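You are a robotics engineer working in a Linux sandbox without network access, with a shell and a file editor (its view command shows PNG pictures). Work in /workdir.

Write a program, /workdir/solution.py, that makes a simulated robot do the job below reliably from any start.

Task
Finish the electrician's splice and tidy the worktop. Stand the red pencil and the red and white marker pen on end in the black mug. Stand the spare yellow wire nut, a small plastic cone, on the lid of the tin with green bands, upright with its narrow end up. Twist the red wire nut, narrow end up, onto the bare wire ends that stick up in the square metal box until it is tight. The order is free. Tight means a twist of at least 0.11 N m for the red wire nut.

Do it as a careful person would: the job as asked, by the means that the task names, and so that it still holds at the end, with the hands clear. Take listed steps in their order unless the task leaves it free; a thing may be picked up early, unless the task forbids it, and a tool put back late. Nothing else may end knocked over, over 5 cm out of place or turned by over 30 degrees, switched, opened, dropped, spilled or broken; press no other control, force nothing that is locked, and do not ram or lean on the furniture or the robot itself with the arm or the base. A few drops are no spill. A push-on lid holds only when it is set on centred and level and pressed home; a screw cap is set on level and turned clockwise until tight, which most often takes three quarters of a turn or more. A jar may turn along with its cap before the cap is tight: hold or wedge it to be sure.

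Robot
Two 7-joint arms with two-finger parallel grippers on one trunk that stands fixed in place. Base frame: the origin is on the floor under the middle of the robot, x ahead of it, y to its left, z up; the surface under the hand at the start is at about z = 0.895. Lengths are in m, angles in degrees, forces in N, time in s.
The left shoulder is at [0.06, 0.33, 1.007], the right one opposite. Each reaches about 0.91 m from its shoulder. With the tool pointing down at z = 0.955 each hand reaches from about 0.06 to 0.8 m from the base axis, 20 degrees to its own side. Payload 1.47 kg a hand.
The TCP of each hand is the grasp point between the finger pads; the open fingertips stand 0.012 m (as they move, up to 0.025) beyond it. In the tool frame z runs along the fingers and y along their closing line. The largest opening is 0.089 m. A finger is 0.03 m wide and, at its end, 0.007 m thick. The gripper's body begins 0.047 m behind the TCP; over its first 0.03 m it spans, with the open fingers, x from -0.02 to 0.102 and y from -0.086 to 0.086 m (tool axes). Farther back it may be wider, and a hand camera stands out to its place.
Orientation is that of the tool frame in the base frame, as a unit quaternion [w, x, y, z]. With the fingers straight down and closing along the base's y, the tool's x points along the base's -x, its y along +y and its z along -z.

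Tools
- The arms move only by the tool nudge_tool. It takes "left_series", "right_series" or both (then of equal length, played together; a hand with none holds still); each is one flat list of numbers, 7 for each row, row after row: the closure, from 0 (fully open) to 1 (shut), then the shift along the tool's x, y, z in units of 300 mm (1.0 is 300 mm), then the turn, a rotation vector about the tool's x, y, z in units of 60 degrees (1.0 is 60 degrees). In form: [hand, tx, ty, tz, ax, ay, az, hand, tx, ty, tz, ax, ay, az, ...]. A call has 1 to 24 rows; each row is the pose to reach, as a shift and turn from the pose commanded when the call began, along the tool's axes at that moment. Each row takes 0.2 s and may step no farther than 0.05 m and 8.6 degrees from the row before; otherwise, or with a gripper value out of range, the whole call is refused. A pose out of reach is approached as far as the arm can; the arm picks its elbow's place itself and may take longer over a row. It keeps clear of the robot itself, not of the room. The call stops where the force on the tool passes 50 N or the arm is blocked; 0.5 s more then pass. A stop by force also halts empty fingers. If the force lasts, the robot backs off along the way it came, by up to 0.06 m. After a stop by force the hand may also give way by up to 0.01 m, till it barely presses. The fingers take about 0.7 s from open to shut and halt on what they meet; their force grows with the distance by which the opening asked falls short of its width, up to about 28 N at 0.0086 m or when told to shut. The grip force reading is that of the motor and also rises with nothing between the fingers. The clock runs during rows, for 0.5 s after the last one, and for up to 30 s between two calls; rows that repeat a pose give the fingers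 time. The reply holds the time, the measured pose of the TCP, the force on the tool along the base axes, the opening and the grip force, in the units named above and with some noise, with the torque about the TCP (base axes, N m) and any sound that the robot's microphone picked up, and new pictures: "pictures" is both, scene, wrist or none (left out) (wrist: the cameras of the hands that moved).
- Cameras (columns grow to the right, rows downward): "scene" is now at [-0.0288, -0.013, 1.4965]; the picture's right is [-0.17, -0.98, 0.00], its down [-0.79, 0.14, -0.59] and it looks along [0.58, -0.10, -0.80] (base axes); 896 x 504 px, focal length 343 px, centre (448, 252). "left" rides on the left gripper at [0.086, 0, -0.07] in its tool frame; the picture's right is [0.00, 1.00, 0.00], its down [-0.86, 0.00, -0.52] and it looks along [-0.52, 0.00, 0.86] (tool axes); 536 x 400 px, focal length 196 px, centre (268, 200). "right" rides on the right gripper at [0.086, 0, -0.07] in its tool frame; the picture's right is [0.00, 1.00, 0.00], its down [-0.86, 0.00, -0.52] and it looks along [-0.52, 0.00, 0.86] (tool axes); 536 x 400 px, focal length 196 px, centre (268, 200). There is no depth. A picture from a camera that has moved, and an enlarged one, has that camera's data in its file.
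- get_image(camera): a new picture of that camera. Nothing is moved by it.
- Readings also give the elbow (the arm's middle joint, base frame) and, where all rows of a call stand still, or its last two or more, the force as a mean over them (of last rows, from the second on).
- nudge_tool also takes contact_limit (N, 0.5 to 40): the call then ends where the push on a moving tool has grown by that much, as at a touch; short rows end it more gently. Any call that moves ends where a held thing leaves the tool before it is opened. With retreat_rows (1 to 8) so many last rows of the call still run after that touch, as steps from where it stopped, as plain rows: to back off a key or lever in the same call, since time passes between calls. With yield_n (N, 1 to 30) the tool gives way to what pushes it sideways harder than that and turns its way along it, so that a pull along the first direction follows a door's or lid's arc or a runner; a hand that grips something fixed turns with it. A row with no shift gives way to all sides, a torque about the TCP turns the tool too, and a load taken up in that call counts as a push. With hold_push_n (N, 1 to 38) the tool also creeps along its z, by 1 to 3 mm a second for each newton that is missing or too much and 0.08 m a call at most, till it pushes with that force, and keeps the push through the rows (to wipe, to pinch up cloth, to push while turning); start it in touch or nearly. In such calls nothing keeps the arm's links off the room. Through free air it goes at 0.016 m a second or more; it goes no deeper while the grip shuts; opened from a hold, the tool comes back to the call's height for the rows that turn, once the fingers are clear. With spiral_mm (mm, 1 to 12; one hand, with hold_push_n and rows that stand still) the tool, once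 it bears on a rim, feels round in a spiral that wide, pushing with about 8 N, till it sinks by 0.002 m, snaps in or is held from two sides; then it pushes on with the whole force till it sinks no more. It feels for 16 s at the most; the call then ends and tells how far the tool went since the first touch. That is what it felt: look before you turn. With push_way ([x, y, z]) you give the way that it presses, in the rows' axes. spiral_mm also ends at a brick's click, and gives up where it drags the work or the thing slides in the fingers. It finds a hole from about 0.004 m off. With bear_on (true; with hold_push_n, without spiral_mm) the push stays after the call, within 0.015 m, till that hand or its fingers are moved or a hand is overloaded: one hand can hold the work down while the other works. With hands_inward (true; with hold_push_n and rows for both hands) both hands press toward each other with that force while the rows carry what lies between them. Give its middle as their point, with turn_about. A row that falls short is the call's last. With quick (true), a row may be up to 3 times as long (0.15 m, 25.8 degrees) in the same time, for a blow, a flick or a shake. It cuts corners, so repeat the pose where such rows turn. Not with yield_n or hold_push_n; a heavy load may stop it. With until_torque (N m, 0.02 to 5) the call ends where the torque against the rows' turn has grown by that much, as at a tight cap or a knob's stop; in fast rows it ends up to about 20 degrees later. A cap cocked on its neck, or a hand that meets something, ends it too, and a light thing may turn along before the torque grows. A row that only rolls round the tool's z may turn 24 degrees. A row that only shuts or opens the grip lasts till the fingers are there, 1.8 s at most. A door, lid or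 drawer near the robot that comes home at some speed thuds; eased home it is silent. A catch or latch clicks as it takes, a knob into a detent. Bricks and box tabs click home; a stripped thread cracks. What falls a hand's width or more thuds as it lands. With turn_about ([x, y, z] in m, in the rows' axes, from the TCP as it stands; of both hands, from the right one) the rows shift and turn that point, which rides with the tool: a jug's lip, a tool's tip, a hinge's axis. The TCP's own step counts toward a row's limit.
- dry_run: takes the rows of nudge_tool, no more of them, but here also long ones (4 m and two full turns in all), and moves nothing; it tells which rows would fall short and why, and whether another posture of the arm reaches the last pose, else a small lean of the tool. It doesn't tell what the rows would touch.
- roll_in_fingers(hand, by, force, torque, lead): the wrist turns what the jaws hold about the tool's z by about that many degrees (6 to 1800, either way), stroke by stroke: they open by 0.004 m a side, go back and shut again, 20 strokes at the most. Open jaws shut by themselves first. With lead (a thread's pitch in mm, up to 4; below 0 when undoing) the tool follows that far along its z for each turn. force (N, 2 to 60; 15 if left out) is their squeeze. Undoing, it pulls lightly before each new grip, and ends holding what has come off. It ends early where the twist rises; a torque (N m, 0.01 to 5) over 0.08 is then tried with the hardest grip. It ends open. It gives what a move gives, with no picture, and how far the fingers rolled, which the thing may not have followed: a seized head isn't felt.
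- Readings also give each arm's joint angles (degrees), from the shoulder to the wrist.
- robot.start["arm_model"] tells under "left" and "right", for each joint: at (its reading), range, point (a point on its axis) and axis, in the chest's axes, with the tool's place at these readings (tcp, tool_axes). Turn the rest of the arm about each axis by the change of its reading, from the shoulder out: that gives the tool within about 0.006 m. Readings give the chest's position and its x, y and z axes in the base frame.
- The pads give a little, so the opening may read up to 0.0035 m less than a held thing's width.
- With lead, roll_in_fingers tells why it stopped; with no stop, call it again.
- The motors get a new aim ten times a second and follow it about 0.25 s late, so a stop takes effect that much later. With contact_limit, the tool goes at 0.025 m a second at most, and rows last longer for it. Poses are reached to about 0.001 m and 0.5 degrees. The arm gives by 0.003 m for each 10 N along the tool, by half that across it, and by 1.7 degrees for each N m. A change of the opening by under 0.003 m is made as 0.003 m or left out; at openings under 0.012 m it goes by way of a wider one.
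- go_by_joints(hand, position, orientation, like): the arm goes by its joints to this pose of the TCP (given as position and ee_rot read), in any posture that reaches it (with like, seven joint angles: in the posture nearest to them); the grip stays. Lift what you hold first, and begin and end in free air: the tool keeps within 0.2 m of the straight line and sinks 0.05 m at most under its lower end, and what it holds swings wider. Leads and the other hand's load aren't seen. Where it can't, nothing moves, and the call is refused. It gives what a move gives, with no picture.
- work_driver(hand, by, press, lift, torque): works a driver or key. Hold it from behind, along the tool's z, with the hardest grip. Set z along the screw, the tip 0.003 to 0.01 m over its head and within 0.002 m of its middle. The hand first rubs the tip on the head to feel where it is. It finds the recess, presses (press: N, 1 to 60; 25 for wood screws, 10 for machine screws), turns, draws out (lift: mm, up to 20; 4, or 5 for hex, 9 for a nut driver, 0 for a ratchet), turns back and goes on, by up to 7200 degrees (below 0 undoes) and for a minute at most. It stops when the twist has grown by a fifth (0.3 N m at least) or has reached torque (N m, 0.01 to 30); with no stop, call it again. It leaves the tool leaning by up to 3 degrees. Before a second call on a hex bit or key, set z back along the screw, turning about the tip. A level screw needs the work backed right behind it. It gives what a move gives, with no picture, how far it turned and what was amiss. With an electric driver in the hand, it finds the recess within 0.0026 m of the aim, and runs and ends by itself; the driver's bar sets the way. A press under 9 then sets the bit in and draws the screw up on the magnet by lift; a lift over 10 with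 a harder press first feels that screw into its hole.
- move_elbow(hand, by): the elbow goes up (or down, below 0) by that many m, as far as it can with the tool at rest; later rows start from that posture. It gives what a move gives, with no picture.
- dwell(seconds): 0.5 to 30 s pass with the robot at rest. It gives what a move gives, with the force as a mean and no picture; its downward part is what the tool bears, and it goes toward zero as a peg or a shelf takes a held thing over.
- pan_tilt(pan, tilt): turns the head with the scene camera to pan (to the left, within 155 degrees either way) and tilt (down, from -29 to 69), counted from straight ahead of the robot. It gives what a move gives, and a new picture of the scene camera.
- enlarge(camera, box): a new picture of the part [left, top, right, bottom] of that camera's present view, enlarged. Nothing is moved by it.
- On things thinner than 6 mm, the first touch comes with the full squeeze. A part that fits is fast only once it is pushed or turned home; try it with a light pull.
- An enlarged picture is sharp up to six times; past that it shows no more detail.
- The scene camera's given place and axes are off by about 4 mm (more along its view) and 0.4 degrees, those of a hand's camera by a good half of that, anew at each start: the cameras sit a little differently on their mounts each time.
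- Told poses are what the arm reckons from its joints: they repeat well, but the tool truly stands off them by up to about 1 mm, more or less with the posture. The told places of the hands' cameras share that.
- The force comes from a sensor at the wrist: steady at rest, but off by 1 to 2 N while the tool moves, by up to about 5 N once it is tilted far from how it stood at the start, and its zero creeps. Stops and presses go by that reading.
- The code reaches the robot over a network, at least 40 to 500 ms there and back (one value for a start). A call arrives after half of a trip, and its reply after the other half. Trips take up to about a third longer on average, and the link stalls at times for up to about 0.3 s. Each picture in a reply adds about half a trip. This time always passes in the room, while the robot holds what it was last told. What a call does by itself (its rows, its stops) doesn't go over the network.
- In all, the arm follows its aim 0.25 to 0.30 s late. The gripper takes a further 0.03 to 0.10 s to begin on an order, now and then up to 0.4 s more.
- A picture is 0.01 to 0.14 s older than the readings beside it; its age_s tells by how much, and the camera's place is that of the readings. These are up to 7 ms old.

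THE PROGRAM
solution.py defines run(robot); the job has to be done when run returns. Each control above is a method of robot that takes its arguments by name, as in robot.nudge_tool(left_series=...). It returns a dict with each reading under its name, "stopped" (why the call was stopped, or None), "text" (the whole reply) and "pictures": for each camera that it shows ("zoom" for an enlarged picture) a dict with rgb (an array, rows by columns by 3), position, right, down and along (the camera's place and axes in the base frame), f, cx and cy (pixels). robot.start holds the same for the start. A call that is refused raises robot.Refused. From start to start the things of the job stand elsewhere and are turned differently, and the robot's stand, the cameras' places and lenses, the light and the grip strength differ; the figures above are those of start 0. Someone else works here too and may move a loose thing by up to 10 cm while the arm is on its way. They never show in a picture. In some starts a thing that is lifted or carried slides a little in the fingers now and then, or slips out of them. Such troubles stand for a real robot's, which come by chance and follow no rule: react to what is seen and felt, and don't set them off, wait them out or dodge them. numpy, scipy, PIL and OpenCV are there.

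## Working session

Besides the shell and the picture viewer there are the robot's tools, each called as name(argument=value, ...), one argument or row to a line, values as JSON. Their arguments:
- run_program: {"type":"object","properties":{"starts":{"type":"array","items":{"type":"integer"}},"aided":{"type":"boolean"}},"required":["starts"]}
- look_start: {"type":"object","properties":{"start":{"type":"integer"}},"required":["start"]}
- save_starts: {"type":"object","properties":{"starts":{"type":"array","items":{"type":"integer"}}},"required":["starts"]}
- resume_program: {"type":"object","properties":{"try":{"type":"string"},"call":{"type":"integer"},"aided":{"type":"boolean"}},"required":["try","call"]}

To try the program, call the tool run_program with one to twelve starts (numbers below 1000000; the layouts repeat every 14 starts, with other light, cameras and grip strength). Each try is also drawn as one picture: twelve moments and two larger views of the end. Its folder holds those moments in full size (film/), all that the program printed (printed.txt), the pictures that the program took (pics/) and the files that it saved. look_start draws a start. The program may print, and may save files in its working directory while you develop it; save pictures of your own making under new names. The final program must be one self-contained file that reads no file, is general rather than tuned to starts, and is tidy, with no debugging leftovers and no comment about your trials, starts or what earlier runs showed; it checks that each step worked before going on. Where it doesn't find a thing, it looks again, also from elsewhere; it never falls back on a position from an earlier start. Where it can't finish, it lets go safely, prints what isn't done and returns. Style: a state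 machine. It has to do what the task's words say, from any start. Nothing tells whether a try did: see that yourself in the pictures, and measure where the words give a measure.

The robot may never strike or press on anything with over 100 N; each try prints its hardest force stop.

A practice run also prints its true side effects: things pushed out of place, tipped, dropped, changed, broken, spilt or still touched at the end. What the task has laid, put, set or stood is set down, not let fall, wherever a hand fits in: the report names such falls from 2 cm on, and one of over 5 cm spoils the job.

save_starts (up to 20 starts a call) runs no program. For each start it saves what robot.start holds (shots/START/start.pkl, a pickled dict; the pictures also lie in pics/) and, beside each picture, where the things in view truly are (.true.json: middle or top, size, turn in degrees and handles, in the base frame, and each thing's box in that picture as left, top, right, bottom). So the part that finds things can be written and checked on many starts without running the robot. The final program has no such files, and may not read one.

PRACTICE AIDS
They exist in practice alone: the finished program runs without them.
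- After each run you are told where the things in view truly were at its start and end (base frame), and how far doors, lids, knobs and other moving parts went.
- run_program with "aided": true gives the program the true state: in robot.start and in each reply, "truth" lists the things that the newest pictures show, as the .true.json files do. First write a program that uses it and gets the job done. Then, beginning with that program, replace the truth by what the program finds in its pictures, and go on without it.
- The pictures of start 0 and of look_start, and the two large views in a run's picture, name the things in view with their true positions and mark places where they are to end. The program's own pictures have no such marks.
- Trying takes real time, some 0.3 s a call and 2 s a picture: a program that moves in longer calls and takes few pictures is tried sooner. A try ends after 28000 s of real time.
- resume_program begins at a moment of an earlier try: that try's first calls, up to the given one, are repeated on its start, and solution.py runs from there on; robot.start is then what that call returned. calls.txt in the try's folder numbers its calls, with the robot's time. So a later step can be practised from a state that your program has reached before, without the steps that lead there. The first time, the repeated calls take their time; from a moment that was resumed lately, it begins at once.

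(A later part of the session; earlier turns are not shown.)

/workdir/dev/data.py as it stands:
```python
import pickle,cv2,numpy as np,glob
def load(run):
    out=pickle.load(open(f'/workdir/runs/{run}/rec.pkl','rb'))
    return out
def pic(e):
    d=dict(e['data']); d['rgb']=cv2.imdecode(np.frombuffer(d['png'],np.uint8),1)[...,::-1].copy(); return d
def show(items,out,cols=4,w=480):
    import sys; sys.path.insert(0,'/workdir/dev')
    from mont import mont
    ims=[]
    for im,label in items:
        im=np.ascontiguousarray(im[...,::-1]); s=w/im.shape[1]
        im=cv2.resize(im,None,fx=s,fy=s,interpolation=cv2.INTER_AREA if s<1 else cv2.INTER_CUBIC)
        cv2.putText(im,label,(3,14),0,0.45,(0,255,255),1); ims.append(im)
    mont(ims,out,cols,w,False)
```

```bash
cd /workdir/dev; cat p3_motion.py
```

```text
# ------------------------------------------------------------------- motion

class Link:
    """Passes calls to the robot and keeps its newest readings."""

    def __init__(self, robot):
        self.robot, self.readings = robot, dict(robot.start)

    def call(self, name, **arguments):
        try:
            reply = getattr(self.robot, name)(**arguments)
        except self.robot.Refused as refusal:
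            raise Trouble(f"{name} was refused: {refusal}") from refusal
        self.readings.update(reply)
        return reply


class Arm:
    """One arm: its readings, the grasp of what it holds, and the ways in which the job moves it."""

    ROWS, ROW_SHIFT, ROW_TURN = 24, 0.3, 60.0
    STEP, TURN_STEP = 0.02, 7.0
    STILL = (np.zeros(3), np.zeros(3))

    def __init__(self, link, side):
        self.link, self.side = link, side
        self.model = Kinematics(link.readings["arm_model"][side], np.array(link.readings["chest position"]))
        self.closure = float(np.clip(1 - self.width / FULL_OPENING, 0, 1))
        sign = 1 if side == "left" else -1
        self.parking = Pose.facing(-10.0 * sign).shifted([0.25, 0.62 * sign, 1.22])
        self.load = None

    def read(self, name):
        return np.array(self.link.readings[f"{self.side}_{name}"], float)

    @property
    def width(self):
        return float(self.read("width"))

    @property
    def joints(self):
        return self.read("joint angles")

    @property
    def pose(self):
        return Pose(self.read("position"), Rotation.from_quat(np.roll(self.read("ee_rot"), -1)).as_matrix())

    def rows(self, rows, **options):
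        """Plays rows of shift and turn along the tool's axes; returns why it stopped, if it did."""
        series = [float(v) for shift, spin in rows
                  for v in (self.closure, *np.divide(shift, self.ROW_SHIFT), *np.divide(spin, self.ROW_TURN))]
        return self.link.call("nudge_tool", **{f"{self.side}_series": series}, **options)["stopped"]

    def head_for(self, goal, step, **options):
        """Goes straight toward a pose, as far as one call takes it; returns why it stopped, if it did."""
        shift, spin = self.pose.to_tool(goal.position), self.pose.spin_to(goal)
        count = int(max(np.linalg.norm(shift) / step, np.linalg.norm(spin) / self.TURN_STEP)) + 1
        shares = [*np.linspace(0, 1, count + 1)[1:], 1.0][:self.ROWS]
        return self.rows([(shift * s, spin * s) for s in shares], **options)

    def move(self, goal, within=0.002, step=STEP, **options):
        """Goes straight to a pose and checks that it arrives."""
        for _ in range(4):
            stopped = self.head_for(goal, step, **options)
            if stopped:
                raise Trouble(f"the {self.side} hand was stopped: {stopped}")
            if self.pose.miss(goal) < within:
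                return
        if self.pose.miss(goal) > 2 * within + 0.002:
            raise Trouble(f"the {self.side} hand fell short of its place")

    def feel(self, shift, force=2.0, step=0.002):
        """Creeps along a shift until it touches something; tells whether it did."""
        goal = self.pose.shifted(shift)
        for _ in range(int(np.linalg.norm(shift) / step / self.ROWS) + 1):
            if self.head_for(goal, step, contact_limit=force):
                return True
        return False

    def open_to(self, opening):
        self.closure = float(np.clip(1 - opening / FULL_OPENING, 0, 1))
        self.rows([self.STILL] * 2)

    def swing(self, joints, splits=2):
        """Goes to a posture by the joints; where the robot declines that, by halves, and at last straight."""
        pose = self.model.shape(joints)[0]
        quaternion = np.roll(Rotation.from_matrix(pose.axes).as_quat(), 1)
        try:
            stopped = self.link.call("go_by_joints", hand=self.side, position=pose.position.tolist(),
                                     orientation=quaternion.tolist(), like=joints.tolist())["stopped"]
        except Trouble:
            if not splits:
                return self.move(pose, 0.01)
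            self.swing((self.joints + joints) / 2, splits - 1)
            return self.swing(joints, splits - 1)
        if stopped:
            raise Trouble(f"the {self.side} arm was stopped: {stopped}")


# ----------------------------------------------------------------- planning

@dataclass
class Grasp:
    """Where the hand shuts on a thing; the thing, and the way along it that is to point up, are in the tool frame."""
    pose: Pose
    opening: float
    held: Thing
    up: np.ndarray
    cost: float = 0.0
    stands: bool = True  # whether the hand can stand the thing up, or only lay it down
    misses: int = 0  # how often its delivery has failed

    @property
    def name(self):
        return self.held.name

    @property
    def foot(self):
        return self.held.centre - self.up * self.held.length / 2

    def carried(self, pose):
        return Thing(self.name, pose.to_base(self.held.centre), pose.axes @ self.held.axis)

    @property
    def was_upright(self):
        return self.carried(self.pose).upright

    @property
    def footprint(self):
        """Points under and closely round the open fingertips."""
        aside = self.opening / 2 + np.linspace(-0.003, 0.012, 6)
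        return self.pose.to_base(grid(np.linspace(-0.017, 0.017, 9), [*aside, *-aside], [finger_reach(self.opening)]))

    def standing(self, foot, yaw, lean=0.0):
        """The tool pose that stands the thing on a point, leaning away from the hand."""
        tilt = np.degrees(np.arctan2(self.up[0], -self.up[2]))
        return Pose.facing(yaw, tilt - np.sign(tilt) * lean).with_point(self.foot, foot)


def hover(pose, height=0.045):
    return pose.shifted(UP * height)


def cheapest(options, default=(np.inf, None)):
    """Of tuples that begin with a cost, the one that costs least."""
    return min(options, key=lambda option: option[0], default=default)


class Planner:
    """Chooses viewpoints, grasps, places and routes that are in reach and keep clear of the known things."""

    CRUISE = 0.135  # above the table, for whatever travels far
    LINK_RADIUS, ELBOW_ROOM = 0.055, 0.17  # of a link; between the middles of two parts of the robot
    MAST = grid([-0.03], [0.0], np.arange(0.9, 1.55, 0.05))
    EYE = np.array([0.086, 0.0, -0.07])  # the hand's camera in the tool frame
    SWING = np.array([45.0, 45, 45, 45, 60, 60, 100])  # the most that each joint turns in one call
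    HOLD = {"marker": 0.052, "pencil": 0.056, "red nut": 0.007, "yellow nut": 0.007}  # from a lying thing's middle

    def __init__(self, things, arms):
        self.things, self.rest_of_robot, self.front = things, {}, WORKTOP[0, 0]
        for arm, other in itertools.permutations(arms):
            parked = other.model.shape(other.model.posture(other.parking)[0])
            self.rest_of_robot[arm] = np.vstack([self.MAST, other.model.shoulder, self.spine(parked)])

    @staticmethod
    def spine(shape):
        """Points along the middle of a whole arm, down to the TCP."""
        pose, links = shape
        return np.vstack([links, pose.to_base(np.outer(np.linspace(-0.2, 0.0, 5), UP))])

    def others(self, *names):
        return [thing for name, thing in self.things.items() if name not in names]

    @staticmethod
    def gap(points, things):
        return np.min([t.distance(points).min(-1) for t in things] + [np.ones(points.shape[:-2])], 0)

    def clearance(self, arm, shapes, opening, things, load=None):
        """For each shape of an arm, the least gap that arm, hand and load leave while the other arm is parked."""
        hand = hand_points(round(opening, 3))
        fingers, body = (np.array([pose.to_base(points) for pose, _ in shapes]) for points in hand)
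        links = np.array([points for _, points in shapes])
        gaps = [self.gap(fingers, things), self.gap(body, things), body[..., 2].min(1) - TABLE,
                np.minimum(self.gap(links, things), links[..., 2].min(1) - TABLE) - self.LINK_RADIUS,
                [cdist(self.spine(shape), self.rest_of_robot[arm]).min() - self.ELBOW_ROOM for shape in shapes]]
        if load:
            shaft = np.linspace(*load.held.ends, 12)
            gaps.append(self.gap(np.array([pose.to_base(shaft) for pose, _ in shapes]), things) - load.held.radius)
        return np.min(gaps, 0)

    def cost(self, arm, poses, opening, things, room=0.025, load=None):
        """How strained the arm is and how short of room in the worst of the poses; infinite if one can't be taken."""
        shapes, strains = [], []
        for pose in poses:
            joints, strain = arm.model.posture(pose)
            if joints is None:
                return np.inf
            shapes.append(arm.model.shape(joints))
            strains.append(strain)
        gap = self.clearance(arm, shapes, opening, things, load).min()
        return np.inf if gap < 0.001 else max(strains) + 6 * max(0.0, 1 - gap / room) ** 2

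    def viewpoint(self, arm, spot, name, slant, side):
        """The cost and the pose from which the hand's camera best looks at a spot, slanting by about so much.

        A side of 1 or -1 asks for a look from that side. A load is kept over the bench.
        """
        blockers, options = [t for t in self.others(name) if t.name in VESSELS], []
        twists = side * np.array([60, 90, 120]) if side else (0, 45, -45, 90, -90, 135, -135)
        for twist, more, height in itertools.product(twists, (0, -10, 12, 25), (0.28, 0.36)):
            yaw = arm.model.outward(spot) + twist
            eye = at_height(spot, TABLE) + height * (UP - heading(yaw) * np.tan(np.radians(slant + more)))
            pose = Pose.facing(yaw, 15 + slant + more).with_point(self.EYE, eye)
            cost = self.cost(arm, [pose], arm.width, self.others(), 0.04, arm.load)
            if np.isfinite(cost):
                cost += 10 * hidden(eye, at_height(spot, TABLE + 0.01) + RING[::3] * 0.015, blockers)
                cost += 30 * max(0.0, self.front + 0.12 - pose.position[0]) if arm.load else 0.0
                options.append((cost + (more / 12) ** 2 + abs(twist) / 200 + 20 * (height - 0.28), pose))
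        return cheapest(options)

    def route(self, arm, goal):
        """Postures on a clear way to a pose, each near enough to the one before to be reached in one swing."""
        start, (end, _) = arm.joints, arm.model.posture(goal)
        if end is None:
            raise Trouble(f"the place is out of the {arm.side} hand's reach")
        things = self.others(arm.load.name if arm.load else None)
        lowest = np.vstack([*hand_points(round(arm.width, 3)), *([arm.load.held.ends] if arm.load else [])])

        def raised(joints, height):
            pose = arm.model.shape(joints)[0]
            lift = TABLE + height - pose.to_base(lowest)[:, 2].min()
            inward = unit(level(arm.model.shoulder - pose.position))
            options = [(*arm.model.posture(pose.shifted(UP * lift + inward * pull), joints), pull)
                       for pull in np.arange(0, 0.2, 0.025)] if lift > 0.01 else []
            best = min(options, key=lambda option: max(option[1], 4.0) + option[2], default=[None])[0]
            return [] if best is None else [best]

        def spaced(stops, step):
            return [q for a, b in zip(stops, stops[1:])
                    for q in np.linspace(a, b, int(max(abs(b - a) / step)) + 2)[1:]]

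        def risk(stops):
            shapes = [arm.model.shape(q) for q in [start, *spaced(stops, self.SWING / 14)]]
            gaps = self.clearance(arm, shapes, arm.width, things, arm.load)
            if gaps.min() < min(gaps[0], gaps[-1], 0.006) - 0.002:
                return np.inf
            points = np.array([pose.to_base(lowest) for pose, _ in shapes])
            gone, left = (np.linalg.norm(points - ends, axis=2).max(1) for ends in (points[0], points[-1]))
            wanted = np.minimum(0.035, np.minimum(gaps[0] + 0.15 * gone, gaps[-1] + 0.15 * left))
            aside = np.minimum(apart(points, points[0]), apart(points, points[-1]))
            floor = TABLE + np.clip(2 * aside, 0.005, self.CRUISE)
            return 100 * (wanted - gaps).max() + 30 * max(0.0, (floor - points[..., 2]).max())

        best, best_cost = None, np.inf
        for height in (0.0, *(self.CRUISE + np.arange(0.01, 0.2, 0.04))):
            first, last = raised(start, height), raised(end, height)
            for stops in {len(a) + 2 * len(b): [start, *a, *b, end] for a in ([], first) for b in ([], last)}.values():
                cost = risk(stops) + 0.15 * len(stops) + height
                if cost < best_cost:
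                    best, best_cost = stops, cost
            if best_cost < 0.7 + height:
                break
        if best is None:
            raise Trouble(f"no clear way for the {arm.side} hand")
        return spaced(best, self.SWING)

    @staticmethod
    def grasp(thing, point, yaw, tilt, up, **marks):
        """The grasp that has a point of the thing in the middle of what the pads cover at its height."""
        endwise = abs(thing.axis @ heading(yaw + 90.0)) > 0.7
        opening = (thing.length if endwise else 2 * thing.radius) + 0.022
        depth = point[2] - thing.bottom - (0.005 if thing.upright else 0.0)
        side, t = np.sign(tilt) or 1.0, np.radians(max(abs(tilt), 0.01))
        middle = (min(depth / np.tan(t), 2 * FINGER_HALF / np.cos(t) - depth * np.tan(t)) - depth * np.tan(t)) / 2
        corner = point - side * middle * heading(yaw) - depth * UP
        pose = Pose.facing(yaw, tilt).with_point([-side * FINGER_HALF, 0, finger_reach(opening)], corner)
        held = Thing(thing.name, pose.to_tool(thing.centre), thing.axis @ pose.axes)
        return Grasp(pose, opening, held, up @ pose.axes, **marks)

    def grasp_like(self, grasp, thing):
        """The grasp of the same kind for the thing as it is now seen."""
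        before = grasp.carried(grasp.pose)
        axis = thing.axis * np.sign(thing.axis @ before.axis)
        yaw = grasp.pose.yaw + (0.0 if thing.upright else bearing(axis) - bearing(before.axis))
        pose = Pose.facing(yaw, grasp.pose.tilt).with_point(grasp.held.centre, thing.centre)
        return replace(grasp, pose=pose)

    def grasps(self, arm, thing):
        """The possible grasps of a thing. A lying one is taken by the end that is to be on top, if there is room."""
        if thing.upright:
            tilts = (30, -15) if thing.fallen else (0,) if thing.name == "red nut" else (0, 15, 30, -15)
            found = [self.grasp(thing, thing.centre, yaw, tilt, UP, stands=not thing.fallen)
                     for yaw in range(0, 360, 15) for tilt in tilts]
        else:
            ups, tilts = (([thing.axis], (-30, -20, 55, 65)) if thing.fallen
                          else ([thing.axis, -thing.axis], (-25, -10, 10, 25, 35, 45, 55)))
            found = [self.grasp(thing, thing.centre + up * self.HOLD[thing.name], bearing(-up * tilt), tilt, up)
                     for up in ups for tilt in tilts]
            yaws = bearing(thing.axis) + np.array([-20, 0, 20, 90, 160, 180, 200, 270]) if thing.fallen else []
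            found += [self.grasp(thing, thing.centre + heading(yaw) * shift, yaw, tilt, UP, cost=cost, stands=False)
                      for yaw in yaws for tilt in (-15, 0, 15) for shift, cost in ((0, 0), (-0.01, 0.6), (0.01, 0.6))]
        things = self.others(thing.name, "tin" if thing.bottom > TABLE + TIN_HEIGHT / 2 else None)
        for grasp in found:
            slant = (grasp.pose.tilt - 40) / 50 if thing.name in PENS else grasp.pose.tilt / (90 if thing.fallen else 25)
            grasp.cost += slant ** 2 + self.cost(arm, [grasp.pose, hover(grasp.pose)], grasp.opening, things)
        return [grasp for grasp in found if np.isfinite(grasp.cost)]

    def on_tin(self, arm, grasp):
        """The cost and the pose that stands the held nut in the middle of the tin's lid."""
        poses = [grasp.standing(self.things["tin"].top, yaw) for yaw in range(0, 360, 15)]
        things = self.others(grasp.name, "tin")
        return cheapest((self.cost(arm, [p, hover(p)], grasp.opening, things), p) for p in poses)

    def on_wire(self, arm, grasp, stroke):
        """The cost and the first pose of the best clockwise stroke that twists the held nut on the wire."""
        wire, things = self.things["box"].top, self.others(grasp.name, "box")
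        yaws = arm.model.outward(wire) + np.arange(140.0, -141.0, -10.0)
        poses = [grasp.standing(wire - UP * 0.01, yaw) for yaw in yaws]
        costs = [self.cost(arm, [p, hover(p)], grasp.opening, things) for p in poses]
        span = int(stroke / 10) + 1
        return cheapest((max(costs[i:i + span]), poses[i]) for i in range(len(poses) - span + 1))

    def in_mug(self, arm, grasp, step=10, shun=()):
        """The cost and the poses, over the mug and in it, that stand the held pen on its floor."""
        mug, things = self.things["mug"], self.others(grasp.name)
        inside = [t for t in things if t.name in PENS and mug_holds(mug, t)]
        floor = mug.centre + UP * MUG_FLOOR
        rise = max([mug.top[2]] + [t.ends[:, 2].max() for t in inside]) + 0.025 - floor[2]
        offsets = np.vstack([np.zeros(3), *(RING * r for r in (0.007, 0.013, 0.019))])
        offsets = offsets[[all(apart(floor + o, spot) > 0.012 for spot in shun) for o in offsets]]
        best = (np.inf, None, None)
        for yaw, lean in itertools.product(range(0, 360, step), (0, 10, 16)):
            pose = grasp.standing(floor, yaw, lean)
            axis = pose.axes @ grasp.up
            feet, way_up = floor - level(axis) * MUG_HEIGHT / 2 + offsets, axis * rise / axis[2]
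            rooms = self.gap(feet[:, None] + np.linspace(0, way_up, 20), [mug, *inside]) - grasp.held.radius
            pose = pose.shifted(feet[rooms.argmax()] - floor)
            above = pose.shifted(way_up)
            cost = 150 * max(0.0, 0.014 - rooms.max()) + (pose.tilt / 70) ** 4 + (0.0 if lean or inside else 1.0)
            if cost < best[0]:
                cost += self.cost(arm, [pose, above], grasp.opening, things, 0.018)
            if cost < best[0]:
                best = (cost, above, pose)
        return best

    def at_rest(self, arm, grasp, spot):
        """The cost and the pose that puts the held thing down on a spot: a nut standing if it can be, a pen lying."""
        if grasp.name in NUTS and grasp.stands:
            lean = 0 if -30 < grasp.standing(spot, 0).tilt < 65 else 8  # keeps the camera and the wrist off the table
            poses = [grasp.standing(spot, yaw, lean) for yaw in range(0, 360, 30)]
        else:
            tilt = grasp.pose.tilt - (np.copysign(55, grasp.pose.tilt) if grasp.was_upright else 0)
            poses = [Pose.facing(yaw, tilt).with_point(grasp.held.centre, spot + UP * grasp.held.radius)
                     for yaw in range(0, 360, 10)]
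            poses = [pose for pose in poses if grasp.name in NUTS or abs(grasp.carried(pose).axis[0]) > 0.92]
        things, tips = self.others(grasp.name), hand_points(round(2 * grasp.held.radius, 3))[0]
        poses = [hover(p, max(0.0, TABLE - p.to_base(tips)[:, 2].min())) for p in poses]
        return cheapest((self.cost(arm, [p, hover(p)], grasp.opening, things), p) for p in poses)
```

```bash
cd /workdir/dev; sed -n 1,300p p4_job.py
```

```text
# ------------------------------------------------------------------ the job

class Job:
    """The state machine. Each state is a method that takes one step, checks it, and returns the next state.

    survey > choose > locate > approach > grip > carry > (seat > twist | set_on_tin | put_in_mug) > check > choose,
    and finish when nothing is left. A thing that must first be brought in reach or stood up goes from carry
    to set_down. Any Trouble leads to recover.
    """

    PLACES = {"red nut": "box", "yellow nut": "tin", "marker": "mug", "pencil": "mug"}
    UNDONE = {"red nut": "the red wire nut is not tight on the wire ends",
              "yellow nut": "the yellow wire nut does not stand on the tin",
              "marker": "the marker pen does not stand in the mug",
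              "pencil": "the pencil does not stand in the mug"}
    WIDTHS = {"red nut": (0.011, 0.028), "yellow nut": (0.011, 0.028),
              "marker": (0.013, 0.023), "pencil": (0.004, 0.011)}  # of the opening when the piece is held
    SLANTS = {"tin": (35, 48)}  # of the steeper and the flatter look at a thing, where they are not 0 and 30
    MOST_SETBACKS = 12  # for each thing
    STROKE = 170.0  # the turn of one stroke of the wrist
    TIGHT, ENOUGH = 0.125, 0.16  # the twists in N m that count as tight, and that are aimed at
    GUARD = 6.0  # the push that ends a move near things

    def __init__(self, robot):
        self.link = Link(robot)
        self.arms = {side: Arm(self.link, side) for side in ("left", "right")}
        self.cameras = Cameras(self.link, self.arms)
        self.things, self.leads, self.head_saw, self.seen_closely = {}, {}, {}, set()
        self.planner = Planner(self.things, self.arms.values())
        self.overview, self.bench = None, None
        self.sent = set()  # pieces that may be in place
        self.done, self.sure = set(), set()  # pieces that were seen in place; those seen so since the last grip
        self.order, self.setbacks = list(self.PLACES), dict.fromkeys(self.PLACES, 0)
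        self.piece, self.arm, self.grasp = "red nut", self.arms["left"], None
        self.detour, self.way_out = False, None
        self.failed_grips, self.shunned = [], []  # poses of the hand, and spots for a load, that are not to be tried again

    def run(self):
        state = self.survey
        while state:
            try:
                state = state()
            except Trouble as trouble:
                print(f"{self.piece}: {trouble}")
                self.setbacks[self.piece] += 1
                state = self.recover if self.setbacks[self.piece] < 2 * self.MOST_SETBACKS else self.give_up

    @property
    def place(self):
        return self.things[self.PLACES[self.piece]]

    # ---- states

    def survey(self):
        """Parks both arms and finds everything with the head camera; a vessel that it misses, with a hand's."""
        for arm in self.arms.values():
            self.park(arm)
        if self.overview is None:
            self.cameras.aim_head()
        self.overview = self.cameras.pieced("scene", grid(*WORKTOP.T, [TABLE, TABLE + TIN_HEIGHT]))
        self.bench = self.bench or Area(front_edge(self.overview))
        self.planner.front = self.bench.front
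        seen = []
        for name in VESSELS + PENS + NUTS:
            if name in self.done:
                continue
            self.leads[name] = leads = find(self.overview, name, self.bench, seen)
            if leads and leads[0].score > SURE:
                seen.append(leads[0])
                self.head_saw[name] = leads[0].centre - self.cameras.head_offset
                self.remember(leads[0])
                if leads[0].score > CERTAIN:
                    self.sent.discard(name)
            elif name not in VESSELS:
                self.things.pop(name, None)
        for name in VESSELS:
            if name not in self.things:
                with contextlib.suppress(Trouble):
                    self.look_for(name)
        return self.choose

    def choose(self):
        """Takes the next piece that is neither done nor given up."""
        for name in self.order:
            if name not in self.done and self.setbacks[name] < self.MOST_SETBACKS:
                self.piece = name
                return self.locate
        return self.finish

    def locate(self):
        """Looks closely at the piece's place and at the piece."""
        piece = self.look_at_place()
        if piece is None:
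            piece = self.look_for(self.piece, self.setbacks[self.piece] // 2 % 2)
        elif self.piece == "red nut":
            return self.regrip
        elif self.is_placed(piece):
            return self.tick_off
        self.choose_grasp(piece)
        return self.approach

    def approach(self):
        """Brings the open hand over the piece and sees it again from there."""
        arm, piece = self.arm, self.things[self.piece]
        self.make_way(arm)
        arm.open_to(self.grasp.opening)
        if piece.name == "red nut" and not piece.fallen:
            seen = self.sight_twice(piece, lambda yaw: hover(self.grasp.standing(piece.ends[0], yaw), 0.06))
        else:
            self.travel(arm, hover(self.grasp.pose))
            seen = self.see_again(piece)
        self.things[piece.name] = seen
        self.grasp = self.planner.grasp_like(self.grasp, seen)
        self.travel(arm, hover(self.grasp.pose))
        self.refresh(self.cameras.past_hand(arm.side, self.cameras.whole(arm.side)), VESSELS)
        return self.grip

    def grip(self):
        """Lowers the hand round the piece, shuts it and lifts."""
        arm, grasp = self.arm, self.grasp
        self.way_out = hover(grasp.pose)
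        self.failed_grips.append(grasp.pose)
        if grasp.was_upright:
            arm.move(grasp.pose, 0.0004, 0.005, contact_limit=self.GUARD)
        else:
            arm.move(hover(grasp.pose, 0.006), 0.001, 0.005, contact_limit=self.GUARD)
            if not arm.feel(-UP * 0.012) or arm.pose.miss(grasp.pose) > 0.004:
                raise Trouble("the fingertips did not come down on what it lies on")
        arm.open_to(0.0)
        if not self.holds(arm):
            arm.open_to(grasp.opening)
            raise Trouble("the fingers did not shut on it")
        arm.load, self.failed_grips = grasp, []
        self.sent.add(self.piece)
        self.sure.clear()
        del self.things[self.piece]
        self.leave()
        return self.carry

    def carry(self):
        """Chooses where the held piece goes."""
        self.check_load()
        if self.detour or self.arm.load.misses >= 2 or self.setbacks[self.piece] >= self.MOST_SETBACKS:
            return self.set_down
        if self.place.name not in self.seen_closely and not (self.place.name == "tin" and self.confirm_place(0.02)):
            self.look_at_place()
        return {"box": self.seat, "tin": self.set_on_tin, "mug": self.put_in_mug}[self.place.name]

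    def seat(self):
        """Brings the red nut over the wire ends, centres it by the hand's camera and lowers it onto them."""
        arm, wire = self.arm, Thing("wire", self.place.top - UP * WIRE_BARE / 2)
        cost, pose = self.planner.on_wire(arm, arm.load, self.STROKE)
        self.require_reach(cost)
        for within in (0.012, 0.002):
            self.travel(arm, arm.load.standing(wire.ends[1] + UP * 0.035, pose.yaw))
            self.check_load()
            wire = self.see_again(wire, within)
        self.things["box"] = self.place.shifted(level(wire.centre - self.place.centre))
        self.way_out = arm.pose
        arm.move(arm.load.standing(wire.ends[1] + UP * 0.016, pose.yaw), 0.0004, 0.005, contact_limit=self.GUARD)
        if not arm.feel(-UP * 0.03, 3.0):
            raise Trouble("the wire ends were not felt")
        return self.twist

    def regrip(self):
        """Takes hold again of a red nut that sits on the wire ends but is not yet tight."""
        nut = self.things["red nut"]
        grasp = self.planner.grasp(nut, nut.centre, 0.0, 0.0, UP)
        self.make_way(min(self.arms.values(), key=lambda arm: self.planner.on_wire(arm, grasp, self.STROKE)[0]))
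        arm = self.arm
        arm.open_to(grasp.opening)
        nut = self.sight_twice(nut, lambda yaw: hover(grasp.standing(nut.ends[0], yaw)))
        self.things["box"] = self.place.shifted(level(nut.centre - self.place.centre))
        cost, pose = self.planner.on_wire(arm, grasp, self.STROKE)
        self.require_reach(cost)
        self.poise_at(hover(pose))
        arm.move(pose, 0.0004, 0.005, contact_limit=self.GUARD)
        arm.open_to(0.0)
        return self.twist

    def twist(self):
        """Turns the red nut clockwise, stroke by stroke, until the wrist feels it tight."""
        arm, start, tight = self.arm, self.arm.pose, False
        idle = arm.read("torque")[2]
        for _ in range(7):
            if not self.holds(arm):
                raise Trouble("the fingers did not shut on it")
            turns = [(np.zeros(3), UP * angle) for angle in np.arange(10.0, self.STROKE + 1, 10.0)]
            stopped = arm.rows(turns, hold_push_n=10, until_torque=0.14)
            if arm.load and arm.pose.position[2] < start.position[2] - 0.014:
                raise Trouble("it went past the wire ends")
            arm.load, self.things["red nut"] = None, Thing("red nut", self.place.top + UP * 0.005)
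            if stopped:
                tight = self.draw_tight(idle)
            arm.open_to(0.027)
            if tight:
                break
            self.turn_back(start)
            arm.open_to(0.0)
        self.let_go()
        self.way_out = hover(arm.pose)
        if not tight:
            raise Trouble("it did not get tight")
        self.leave()
        return self.check

    def set_on_tin(self):
        """Sets the yellow nut down in the middle of the lid."""
        arm = self.arm
        cost, pose = self.planner.on_tin(arm, arm.load)
        self.require_reach(cost)
        self.poise_at(hover(pose))
        self.check_load()
        seen = self.confirm_place(0.02)
        arm.move(hover(pose, 0.012), 0.002, 0.005, contact_limit=self.GUARD)
        if not arm.feel(-UP * 0.022):
            raise Trouble("the lid was not felt")
        if not (self.confirm_place(0.025) or seen or arm.load.misses):
            raise Trouble("the tin is not seen under it")
        self.let_go()
        self.leave()
        return self.check

    def put_in_mug(self):
        """Turns the pen upright over the mug and lowers it until it stands on the floor."""
        arm = self.arm
        cost, above, inside = self.planner.in_mug(arm, arm.load, shun=self.shunned)
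        self.require_reach(cost)
        self.poise_at(above)
        self.check_load()
        seen, axis = self.confirm_place(0.015), inside.axes @ arm.load.up
        self.shunned = [inside.to_base(arm.load.foot)]
        sunk = inside.to_base(arm.load.foot)[2] - TABLE - MUG_FLOOR
        arm.move(inside.shifted(axis * (0.022 - sunk)), 0.002, 0.005, contact_limit=4.0)
        if not arm.feel(-axis * 0.035) or arm.pose.to_base(arm.load.foot)[2] > TABLE + MUG_FLOOR + 0.016:
            raise Trouble("the mug's floor was not felt")
        if not (self.confirm_place(0.02) or seen or arm.load.misses):
            raise Trouble("the mug is not seen round it")
        self.shunned = []
        self.let_go()
        self.way_out = arm.pose.shifted(UP * 0.035 - arm.pose.axes[:, 2] * 0.045)
        self.leave()
        return self.check

    def set_down(self):
        """Puts the piece down on a free spot that both hands reach, to be taken better from there."""
        arm = self.arm
        cost, pose = self.resting_place(arm, arm.load)
        if not np.isfinite(cost):
            raise Trouble("no free spot to put it down")
        self.shunned.append(arm.load.carried(pose).centre)
        self.poise_at(hover(pose))
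        arm.move(hover(pose, 0.012), 0.002, 0.005, contact_limit=self.GUARD)
        if not arm.feel(-UP * 0.022):
            raise Trouble("the table was not felt")
        self.let_go()
        self.sent.discard(self.piece)
        self.leave()
        self.setbacks[self.piece] += 1
        return self.survey

    def check(self):
        """Looks whether the piece is where it belongs."""
        piece = self.look_at_place()
        if piece is None or not self.is_placed(piece):
            raise Trouble("it is not seen in its place")
        return self.tick_off

    def tick_off(self):
        self.done.add(self.piece)
        self.sure.add(self.piece)
        return self.choose

    def recover(self):
        """Backs out of whatever the hand is in; then tries anew with what it still holds, or takes a fresh look."""
        arm = self.arm
        if arm.load and not self.holds(arm):
            arm.load = None
        if arm.load:
            arm.load.misses += 1
        elif arm.closure > 0.9:
            arm.open_to(min(arm.width + 0.022, FULL_OPENING))
        if self.way_out is None:
            self.way_out = hover(arm.pose, 0.02)
        self.leave(np.inf)
        self.seen_closely.discard(self.PLACES[self.piece])
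        return self.carry if arm.load else self.survey

    def finish(self):
        """Clears the hands away and makes sure, with the head camera or else from close by, that all still holds."""
        for arm in self.arms.values():
            self.park(arm)
        for self.piece in [name for name in self.PLACES if name in self.done - self.sure]:
            self.done.discard(self.piece)
            picture = self.cameras.close_up("scene", [self.place.centre, self.place.top + UP * 0.08], 0.05)
            places = find(picture, self.place.name, self.bench.around(self.place.centre, 0.03))
            piece = self.piece_in(picture, self.piece, places[0]) if places else None
            return self.tick_off if piece and self.is_placed(piece) else self.check
```

```bash
cd /workdir/dev; sed -n 301,600p p4_job.py
```

```text
        return self.report

    def give_up(self):
        """Lowers whatever is held until it rests on something, lets go and backs off."""
        arm = self.arm
        with contextlib.suppress(Trouble):
            if arm.load:
                arm.feel(UP * (TABLE - arm.pose.position[2]), 3.0, 0.004)
            self.let_go()
            arm.move(hover(arm.pose, 0.06))
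            self.park(arm)
        return self.report

    def report(self):
        for name in self.PLACES:
            if name not in self.done:
                print(f"Not done: {self.UNDONE[name]}.")
        if len(self.done) == len(self.PLACES):
            print("The job is done.")

    # ---- moving

    def travel(self, arm, goal):
        """Takes a hand to a pose: straight if that is close by, else by a planned route."""
        self.make_way(arm)
        if not np.isfinite(self.planner.cost(arm, [goal], arm.width, self.planner.others(), load=arm.load)):
            raise Trouble(f"the {arm.side} hand has no room or reach where it is to go")
        if arm.pose.miss(goal) > 0.012:
            for joints in self.planner.route(arm, goal):
                arm.swing(joints)
        if arm.pose.miss(goal) > 0.0015:
            arm.move(goal)

    def poise_at(self, pose):
        """Takes the working hand to a pose from which it is to go in among things, and notes that as its way out."""
        self.travel(self.arm, pose)
        self.way_out = pose

    def make_way(self, arm):
        """Makes an arm the working one, and parks the other."""
        if arm is not self.arm:
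            self.park(self.arm)
            self.arm = arm

    def park(self, arm):
        if arm.pose.miss(arm.parking) > 0.02:
            for joints in self.planner.route(arm, arm.parking):
                arm.swing(joints)

    def leave(self, within=0.004):
        """Goes back out by the way that the hand came in."""
        goal, self.way_out = self.way_out, None
        self.arm.move(goal, within)

    def let_go(self):
        arm = self.arm
        arm.open_to(2 * SIZES[self.piece][1] + 0.022)
        if arm.load:
            self.things[self.piece], arm.load = arm.load.carried(arm.pose), None

    def turn_back(self, start):
        """Turns the open hand back round the nut to where its strokes begin, at the height that it has reached."""
        arm = self.arm
        position = at_height(start.position, arm.pose.position[2])
        back = (start.yaw - arm.pose.yaw + 90.0) % 360.0 - 90.0
        if back > 150:
            arm.head_for(Pose.facing(start.yaw - back / 2).shifted(position), arm.STEP)
        arm.move(Pose.facing(start.yaw).shifted(position), 0.0005)

    def draw_tight(self, idle):
        """Turns on in small steps, pressing the box down so that it stays, and tells whether the twist is enough."""
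        twists = []
        while len(twists) < 7 and sum(t > self.ENOUGH for t in twists) < 2:
            self.arm.rows([(np.zeros(3), UP * 6.0)] * 3, hold_push_n=12)
            twists.append(self.arm.read("torque")[2] - idle)
        return max(twists) > self.TIGHT

    def holds(self, arm):
        low, high = self.WIDTHS[self.piece]
        return low < arm.width < high

    # ---- planning

    def require_reach(self, cost):
        if not np.isfinite(cost):
            self.detour = True
            raise Trouble(f"the {self.arm.side} hand can't bring it to its place")

    def delivery_cost(self, arm, grasp):
        if grasp.name in PENS:
            return self.planner.in_mug(arm, grasp, step=30)[0]
        if grasp.stands and self.place.name == "tin":
            return self.planner.on_tin(arm, grasp)[0]
        return self.planner.on_wire(arm, grasp, self.STROKE)[0] if grasp.stands and grasp.was_upright else np.inf

    def choose_grasp(self, piece):
        """Picks the hand and grasp that get the piece to its place most easily, at once or by way of the table."""
        picture = self.close_view(self.arm.side, outline(piece), 0.05).behind([widened(outline(piece))])
        options = []
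        for arm in self.arms.values():
            grasps = self.planner.grasps(arm, piece)
            for grasp in grasps:
                grasp.cost += 10 * picture.shade_at("marked", grasp.footprint).mean()
                grasp.cost += 2 * sum(grasp.pose.miss(pose) < 0.02 for pose in self.failed_grips)
            for grasp in {round(g.pose.tilt): g for g in sorted(grasps, key=lambda g: -g.cost)}.values():
                options.append((grasp.cost + 1.5 * self.delivery_cost(arm, grasp), arm, grasp, False))
        if cheapest(options)[0] > 5:
            extra = 4 + self.setbacks[piece.name]
            options += [(grasp.cost + extra + 4 * (not grasp.stands) + self.resting_place(arm, grasp)[0],
                         arm, grasp, True) for _, arm, grasp, _ in options]
        cost, arm, self.grasp, self.detour = cheapest(options, (np.inf, None, None, False))
        if not np.isfinite(cost):
            self.order.sort(key=lambda name: name == piece.name)
            raise Trouble("no hand can take it where it lies; the others go first")
        self.make_way(arm)

    def resting_place(self, arm, grasp):
        """The cost and the pose that put a held thing down on bare wood, as near the middle as may be."""
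        spots = grid(np.arange(0.38, 0.66, 0.03), np.arange(-0.3, 0.31, 0.03), [TABLE])
        half = grasp.held.length / 2 + 0.025
        patches = spots[:, None] + grid(np.linspace(-half, half, 25), np.linspace(-0.04, 0.04, 11), [0.0])
        clutter = 1 - self.overview.shows(patches) + self.overview.shade_at("marked", patches)
        room = self.planner.gap(patches, self.planner.others(grasp.name))
        penalty = (8 * apart(spots, np.array([0.48, 0.0, 0.0])) + 60 * clutter.mean(1)
                   + 100 * np.maximum(0.0, 0.015 - room) + sum(1.6 * (apart(spots, s) < 0.05) for s in self.shunned))
        options = [(self.planner.at_rest(arm, grasp, spots[i]), penalty[i]) for i in np.argsort(penalty)[:6]]
        return cheapest((cost + extra, pose) for (cost, pose), extra in options)

    # ---- looking

    def remember(self, thing):
        """Takes a rough fit for the thing's place, unless it agrees with a closer look."""
        known = self.things.get(thing.name)
        if not (known and thing.name in self.seen_closely and apart(known.centre, thing.centre) < 0.014):
            self.things[thing.name] = thing
            self.seen_closely.discard(thing.name)

    def refresh(self, picture, names):
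        """Notes where things stand now that a hand's camera happens to show well."""
        for name in names:
            known = self.things.get(name)
            if known and known.centre[2] < TABLE + 0.02 and apart(known.centre, picture.position) < 0.3:
                found = find(picture, name, self.bench.around(known.centre, 0.13), self.planner.others())
                if found and found[0].score > SURE + 0.05 and picture.shows(outline(found[0])).all():
                    self.remember(found[0])

    def spots_for(self, name):
        """Where to look for a thing: where it was seen, behind what hides the table from the head, then all over."""
        spots = [t.centre for t in [self.things.get(name), *self.leads.get(name, [])[:3]] if t]
        spots += [self.overview.hit(self.overview.project((t.centre + 3 * t.top) / 4), TABLE)
                  for t in self.planner.others(name) if t.name in VESSELS]
        spread = grid([0.43, 0.66], np.arange(-0.5, 0.51, 0.25), [TABLE])
        spots += list(spread[np.argsort(apart(spread, spots[0] if spots else spread[0]))])
        return [spot for i, spot in enumerate(spots) if all(apart(spot, other) > 0.04 for other in spots[:i])]

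    def look_for(self, name, glance=0):
        """Finds a thing with a hand's camera and sees it from close by; each glance begins with another view."""
        steep, flat = self.SLANTS.get(name, (0, 30))
        views, (first, *rest) = [(steep, 0), (flat, 0), (flat, 1), (flat, -1)], self.spots_for(name)
        for spot, view in [(first, views[glance]), (first, views[not glance])] + [(spot, views[0]) for spot in rest]:
            for _ in range(3):
                thing = self.look_down(name, spot, *view)
                if thing is None or apart(thing.centre, spot) < 0.035:
                    break
                spot = thing.centre
            if thing:
                if name in self.head_saw and apart(thing.centre, self.head_saw[name]) < 0.018:
                    self.cameras.head_errors[name] = level(thing.centre - self.head_saw[name])
                self.things[name] = thing
                self.seen_closely.add(name)
                return thing
        self.setbacks[self.piece] += self.MOST_SETBACKS // 3
        raise Trouble(f"the {name} is nowhere to be seen")

    def take_view(self, name, spot, slant, side):
        """Brings the handier camera to where it looks down on a spot; tells whether one can get there."""
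        arms = [self.arm] if self.arm.load else self.arms.values()
        options = [(*self.planner.viewpoint(arm, spot, name, slant, side), arm) for arm in arms]
        _, pose, arm = min(options, key=lambda option: option[0] + 1.5 * (option[2] is not self.arm))
        if pose:
            self.travel(arm, pose)
        return pose is not None

    def look_down(self, name, spot, slant, side):
        """Looks down on a spot and its surroundings; the thing, if it is surely there."""
        if not self.take_view(name, spot, slant, side):
            return None
        camera = self.arm.side
        picture = self.cameras.past_hand(camera, self.cameras.whole(camera))
        self.refresh(picture, [other for other in VESSELS + PENS + NUTS if other != name])
        for enlarged in (False, True):
            if enlarged:
                picture = self.close_view(camera, at_height(spot, TABLE), 0.13)
            leads = find(picture, name, self.bench.around(spot, 0.25), self.planner.others())
            for lead in sorted(leads, key=lambda t: apart(t.centre, spot) - t.score)[:3]:
                close = self.close_view(camera, outline(lead), 0.025)
                found = find(close, name, self.bench.around(lead.centre, 0.03), self.planner.others())
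                if found and self.believes(found[0]):
                    return found[0]
        return None

    def believes(self, thing):
        """Whether a fit is good enough: a poorer one will do where the thing is known to be."""
        known = self.things.get(thing.name)
        return thing.score > (LIKELY if known and apart(known.centre, thing.centre) < 0.018 else SURE)

    def close_view(self, camera, points, margin):
        return self.cameras.past_hand(camera, self.cameras.close_up(camera, points, margin))

    def look_at_place(self):
        """Finds the piece's place and notes what is in or on it; the piece, if it is there."""
        name = self.PLACES[self.piece]
        expected = {n for n in self.sent if self.PLACES[n] == name and not (self.arm.load and n == self.piece)}
        seen = {}
        for glance in range(4):
            place = self.look_for(name, glance)
            if expected:
                if name == "tin":  # only a steep view tells a standing nut from a fallen one
                    self.take_view(name, place.centre, 4 * glance, 0)
                picture = self.close_view(self.arm.side, [place.centre, place.top], 0.075)
                seen.update({n: t for n in expected - set(seen) if (t := self.piece_in(picture, n, place))})
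            if expected == set(seen):
                break
        self.things.update(seen)
        return seen.get(self.piece)

    def piece_in(self, picture, name, place):
        """The fit of a piece in or on its place, or None."""
        if name in PENS:
            return find_in_mug(picture, name, place)
        if name == "red nut":
            return find_upright(picture, name, place.top - UP * WIRE_BARE, 0.012)
        return next(iter(find(picture, name, self.bench.around(place.centre, TIN_RADIUS), floor=place.top[2])), None)

    def is_placed(self, piece):
        near = piece.name != "yellow nut" or apart(piece.centre, self.place.centre) < 0.04
        return piece.upright and not piece.fallen and near

    def see_again(self, thing, within=0.012):
        """The thing as the working hand's camera now sees it, provided that it is still about where it was."""
        picture = self.cameras.close_up(self.arm.side, outline(thing), 0.02)
        guesses = [thing.shifted(shift) for shift in np.vstack([np.zeros(3), RING[::3] * 0.003, RING[::2] * 0.006])]
        guesses += [replace(guess, axis=-guess.axis) for guess in guesses if guess.name in NUTS]
        seen = best_fits(picture, guesses, count=2)[0]
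        if seen.score < SURE - 0.05 or abs(seen.ends - thing.ends).max() > within:
            raise Trouble(f"the {thing.name} is no longer as it was seen")
        return seen

    def sight_twice(self, thing, pose_for):
        """Sees an upright thing from two opposite sides, so that the camera's own error cancels and is learnt."""
        arm, outward = self.arm, self.arm.model.outward(thing.centre)
        others = self.planner.others(self.piece, "box" if thing.centre[2] > TABLE + BOX_HEIGHT else None)
        pairs = [[pose_for(outward + twist - 180.0), pose_for(outward + twist)] for twist in (90, 60, 120, 30, 150)]
        centres = []
        for pose in min(pairs, key=lambda pair: max(self.planner.cost(arm, pair, arm.width, others), 1.5)):
            self.travel(arm, pose)
            centres.append(self.see_again(thing).centre)
        self.cameras.hand_errors[arm.side] += (centres[1] - centres[0]) / 2 @ arm.pose.axes
        return replace(thing, centre=np.mean(centres, 0))

    def check_load(self):
        if not self.holds(self.arm):
            raise Trouble("it is no longer in the fingers")

    def confirm_place(self, within):
        """Whether the hand's or the head camera shows the piece's place where it was; Trouble if it shows elsewhere."""
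        place, elsewhere = self.place, []
        for camera in (self.arm.side, "scene"):
            picture = self.close_view(camera, [place.centre, place.top], place.radius + 0.11)
            found = find(picture, place.name, self.bench.around(place.centre, 0.13), self.planner.others())
            if any(apart(t.centre, place.centre) < within and self.believes(t) for t in found):
                return True
            elsewhere += [t for t in found if t.score > SURE]
        if elsewhere:
            self.remember(max(elsewhere, key=lambda t: t.score))
            raise Trouble(f"the {place.name} has been moved")
        return False


def run(robot):
    Job(robot).run()
```

```bash
cd /workdir/dev; cat lg.sh; cat sm.py; cat t_n.py; cat t_lying.py; cat common.py; ls /workdir /workdir/tries 2>/dev/null | head -80
```

```text
#!/bin/bash
# lg.sh run from to [exclude-regex]
awk -v a=$2 -v b=$3 '{n=substr($1,2)+0; if(n>=a&&n<=b) print}' /workdir/runs/$1/log.txt | grep -v "${4:-push <\|sight_load\|see_again\|changed by as much\|  things}" | sed 's/ t[0-9.]*\]/]/; s/  */ /g; s/the commanded pose.*//' | cut -c1-${W:-170}
import sys,re,glob,numpy as np
for d in sorted(glob.glob(f'/workdir/runs/{sys.argv[1]}_start*'),key=lambda d:int(d.split('start')[1])):
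    L=open(d+'/log.txt').read().split('\n'); ev=[]; prev=None
    for l in L:
        n=l.split(' ')[0][1:]
        if 'TROUBLE' in l: ev.append(n+':'+re.sub(r'the (left|right) \w+ was stopped: stopped[^:]*: ','',l.split('TROUBLE ')[1])[:42])
        if 'REFUSED' in l or 'SOUND' in l or 'BUDGET' in l or 'Traceback' in l: ev.append(n+':'+l.split(']',1)[1].strip()[:110])
        if 'STATE set_down' in l or 'STATE regrip' in l: ev.append(n+':'+l.split('STATE ')[1].split(' q')[0])
        if 'EDGE' in l: ev.append(n+':edge')
        if 'look_down None' in l: ev.append(n+':miss')
        m=re.search(r'TRUTH moved (.*?) \[(.*?)\] -> \[(.*?)\]',l)
        if m:
            a,b=(np.array(x.replace(',',' ').split(),float) for x in m.groups()[1:])
            if not(a[2]>0.96 and m[1] in('marker','pencil')): ev.append(f"{n}:MOVED {m[1]} {np.linalg.norm(a-b)*1000:.0f}")
        if 'STATE grip' in l: prev=None
        m=re.search(r'TRUTH in hand (.*?) \[(.*?)\]',l)
        if m:
            v=np.array(m[2].split(),float)
            if prev is not None and np.linalg.norm(v-prev)>2.5: ev.append(f"{n}:SLID {m[1]} {(v-prev).round()}")
            prev=v
    print(d.split('/')[-1],L[-2].split(']')[0],'; '.join(ev)[:int(sys.argv[2]) if len(sys.argv)>2 else 600])
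from common import *
# t_n.py run:n,n,n ...   shows pictures by call number
items=[]
for a in sys.argv[1:]:
    r,ns=a.split(':'); R=load(r); ns=[int(n) for n in ns.split(',')]
    for e in R:
        if e['n'] in ns:
            P=picture(e); im=(P.rgb*(0.6+0.4*P.masks[0][...,None])).astype(np.uint8)
            items.append((im,f"{r[4:]} {e['n']} {e['src']} {e['tag'][:30]}"))
show(items,'/workdir/v/v.png',cols=4,w=400)
import sys,pickle,time
for f in ('p1_geometry','p2_vision','p3_motion','p4_job'): exec(open(f'/workdir/dev/{f}.py').read())
np.set_printoptions(precision=2,suppress=True,linewidth=200)
class R: pass
def mk(n=6):
    r=R(); r.start=pickle.load(open(f'/workdir/shots/{n}/start.pkl','rb')); r.Refused=Exception
    return Job(r)
if __name__=='__main__':
    J=mk(); P=J.planner
    J.things.update(tin=Thing('tin',np.array([.525,-.305,TABLE]),heading(0.)),mug=Thing('mug',np.array([.459,.295,TABLE]),heading(-16.)),box=Thing('box',np.array([.65,.19,TABLE]),heading(0.)))
    for yaw in (85.,-95.):
        nut=Thing('yellow nut',np.array([.709,-.262,TABLE+.0062]),unit(heading(yaw)-.13*UP))
        for a in J.arms.values():
            for g in P.grasps(a,nut):
                print(yaw,a.side,round(g.pose.tilt),round(g.cost,2),[round(P.at_rest(a,g,np.array([x,y,TABLE]))[0],1) for x,y in ((.48,0),(.48,-.1),(.48,.1),(.56,0))])
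import sys,time; sys.path.insert(0,'/workdir/dev')
from data import *
import copy
for f in ('p1_geometry','p2_vision'): exec(open(f'/workdir/dev/{f}.py').read())
np.set_printoptions(precision=1,suppress=True,linewidth=200)
def true_thing(name,t):
    c=np.array(t.get('centre',t.get('top')),float)
    if name in PENS: return Thing(name,c,heading(t['yaw'])*np.cos(np.radians(t['tilt']))+UP*np.sin(np.radians(t['tilt'])))
    if name in NUTS: return Thing(name,c)
    return Thing(name,at_height(c,TABLE),heading(t['yaw']))
def draw(P,things):
    im=P.rgb.copy()
    for t in things:
        for sh,pts in painted_parts(t):
            cv2.polylines(im,[cv2.convexHull(np.round((P.project(pts)-.5)*16).astype(np.int32))],True,(0,255,255),1,cv2.LINE_AA,4)
    return im
RUNS=[1,2,3,6,7,8,9,10,11,12]
def picture(e,mask=True):
    P=Picture.of(pic(e)); r=e['read']
    if mask and e['src'] in('left','right') and e['cam']!='scene':
        side=e['src']; pose=Pose(np.array(r[side+'_position']),Rotation.from_quat(np.roll(r[side+'_ee_rot'],-1)).as_matrix())
        if np.linalg.norm(P.position-pose.position)<0.15: P=P.behind([pose.to_base(p) for p in hand_screens(round(r[side+'_width'],3))])
    return P
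/workdir:
dev
pics
runs
shots
solution.py
start0
v
```

```bash
cd /workdir/dev; W=220 ./lg.sh 020_start56 215 260 'xxxx'
```

```text
[216] STATE carry yellow nut right q [-2 34 -1 68 2 98 4]
[216] STATE set_on_tin yellow nut right q [-2 34 -1 68 2 98 4]
[217] carried at [ 0.555 -0.344 1.149] 
[218] carried at [ 0.585 -0.424 1.11 ] 
[219] carried at [ 0.636 -0.459 1.143] 
[220] carried at [ 0.636 -0.46 1.083] 
[221] TRUTH in hand yellow nut [-3.2 -0.3 0.4] tilt 3 thought 90 w 0.0156
[221] find right ()
[222] TRUTH in hand yellow nut [-3.2 -0.3 0.4] tilt 3 thought 90 w 0.0156
[222] find scene (<tin [ 0.636 -0.476 0.895] ax [1. 0. 0.] s0.72 err [ 6. -1.]>, <tin [ 0.636 -0.476 0.895] ax [1. 0. 0.] s0.72 err [ 6. -1.]>)
[222] confirm_place True
[224] stopped nudge_tool stopped in row 7 (right hand): the force on the tool changed by as much as was asked;
[224] feel True foot [ 0.6312 -0.4782 1.0187] <pose [ 0.636 -0.458 1.042] yaw 255 tilt 70>
[225] TRUTH in hand yellow nut [-3.6 -0.7 0.9] tilt 2 thought 90 w 0.0151
[225] find right ()
[226] TRUTH in hand yellow nut [-3.6 -0.7 0.9] tilt 2 thought 90 w 0.0151
[226] find scene (<tin [ 0.636 -0.476 0.895] ax [1. 0. 0.] s0.68 err [ 6. -1.]>, <tin [ 0.636 -0.476 0.895] ax [1. 0. 0.] s0.68 err [ 6. -1.]>)
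[226] confirm_place True
[228] STATE check yellow nut right q [ 19 40 -14 65 -56 104 110]
[232] look_down <tin [ 0.631 -0.479 0.895] ax [1. 0. 0.] s0.95 err [ 1. -4.]>
[234] TRUTH moved yellow nut [0.632, -0.478, 1.028] -> [ 0.63 -0.448 1.028] -140.0 0 since 233
[235] look_at_place <yellow nut [ 0.632 -0.448 1.028] ax [0. 0. 1.] s0.66 err [2.3 0.2]>
[235] STATE finish yellow nut right q [-12 -3 -2 105 0 63 0]
[237] find scene (<box [0.594 0.021 0.895] ax [0.95 0.32 0. ] s0.81 err [-0. 1.4]>)
[237] STATE finish red nut right q [-51 -18 -4 93 -1 105 -65]
[237] STATE report red nut right q [-51 -18 -4 93 -1 105 -65]
```

```bash
cd /workdir/runs/020_start56; ls; sed -n 226,240p calls.txt | cut -c1-330; cat printed.txt | tail -20
```

```text
calls.txt
film
film.png
log.txt
pics
printed.txt
rec.pkl
solution.py
226 317.1 s enlarge
227 318.5 s nudge_tool
228 320.0 s nudge_tool
229 321.5 s go_by_joints
230 323.1 s go_by_joints
231 323.1 s get_image
232 323.3 s enlarge
233 325.4 s go_by_joints
234 327.3 s go_by_joints
235 327.3 s enlarge
236 329.9 s go_by_joints
237 330.0 s enlarge
red nut: it is no longer in the fingers
yellow nut: it is no longer in the fingers
Not done: the marker pen does not stand in the mug.
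Not done: the pencil does not stand in the mug.
```

```bash
cd /workdir/dev; cat data.py; python3 t_n.py 020_start56:226,231,232,235 && echo ok
```

```text
import pickle,cv2,numpy as np,glob
def load(run):
    out=pickle.load(open(f'/workdir/runs/{run}/rec.pkl','rb'))
    return out
def pic(e):
    d=dict(e['data']); d['rgb']=cv2.imdecode(np.frombuffer(d['png'],np.uint8),1)[...,::-1].copy(); return d
def show(items,out,cols=4,w=480):
    import sys; sys.path.insert(0,'/workdir/dev')
    from mont import mont
    ims=[]
    for im,label in items:
        im=np.ascontiguousarray(im[...,::-1]); s=w/im.shape[1]
        im=cv2.resize(im,None,fx=s,fy=s,interpolation=cv2.INTER_AREA if s<1 else cv2.INTER_CUBIC)
        cv2.putText(im,label,(3,14),0,0.45,(0,255,255),1); ims.append(im)
    mont(ims,out,cols,w,False)
ok
```

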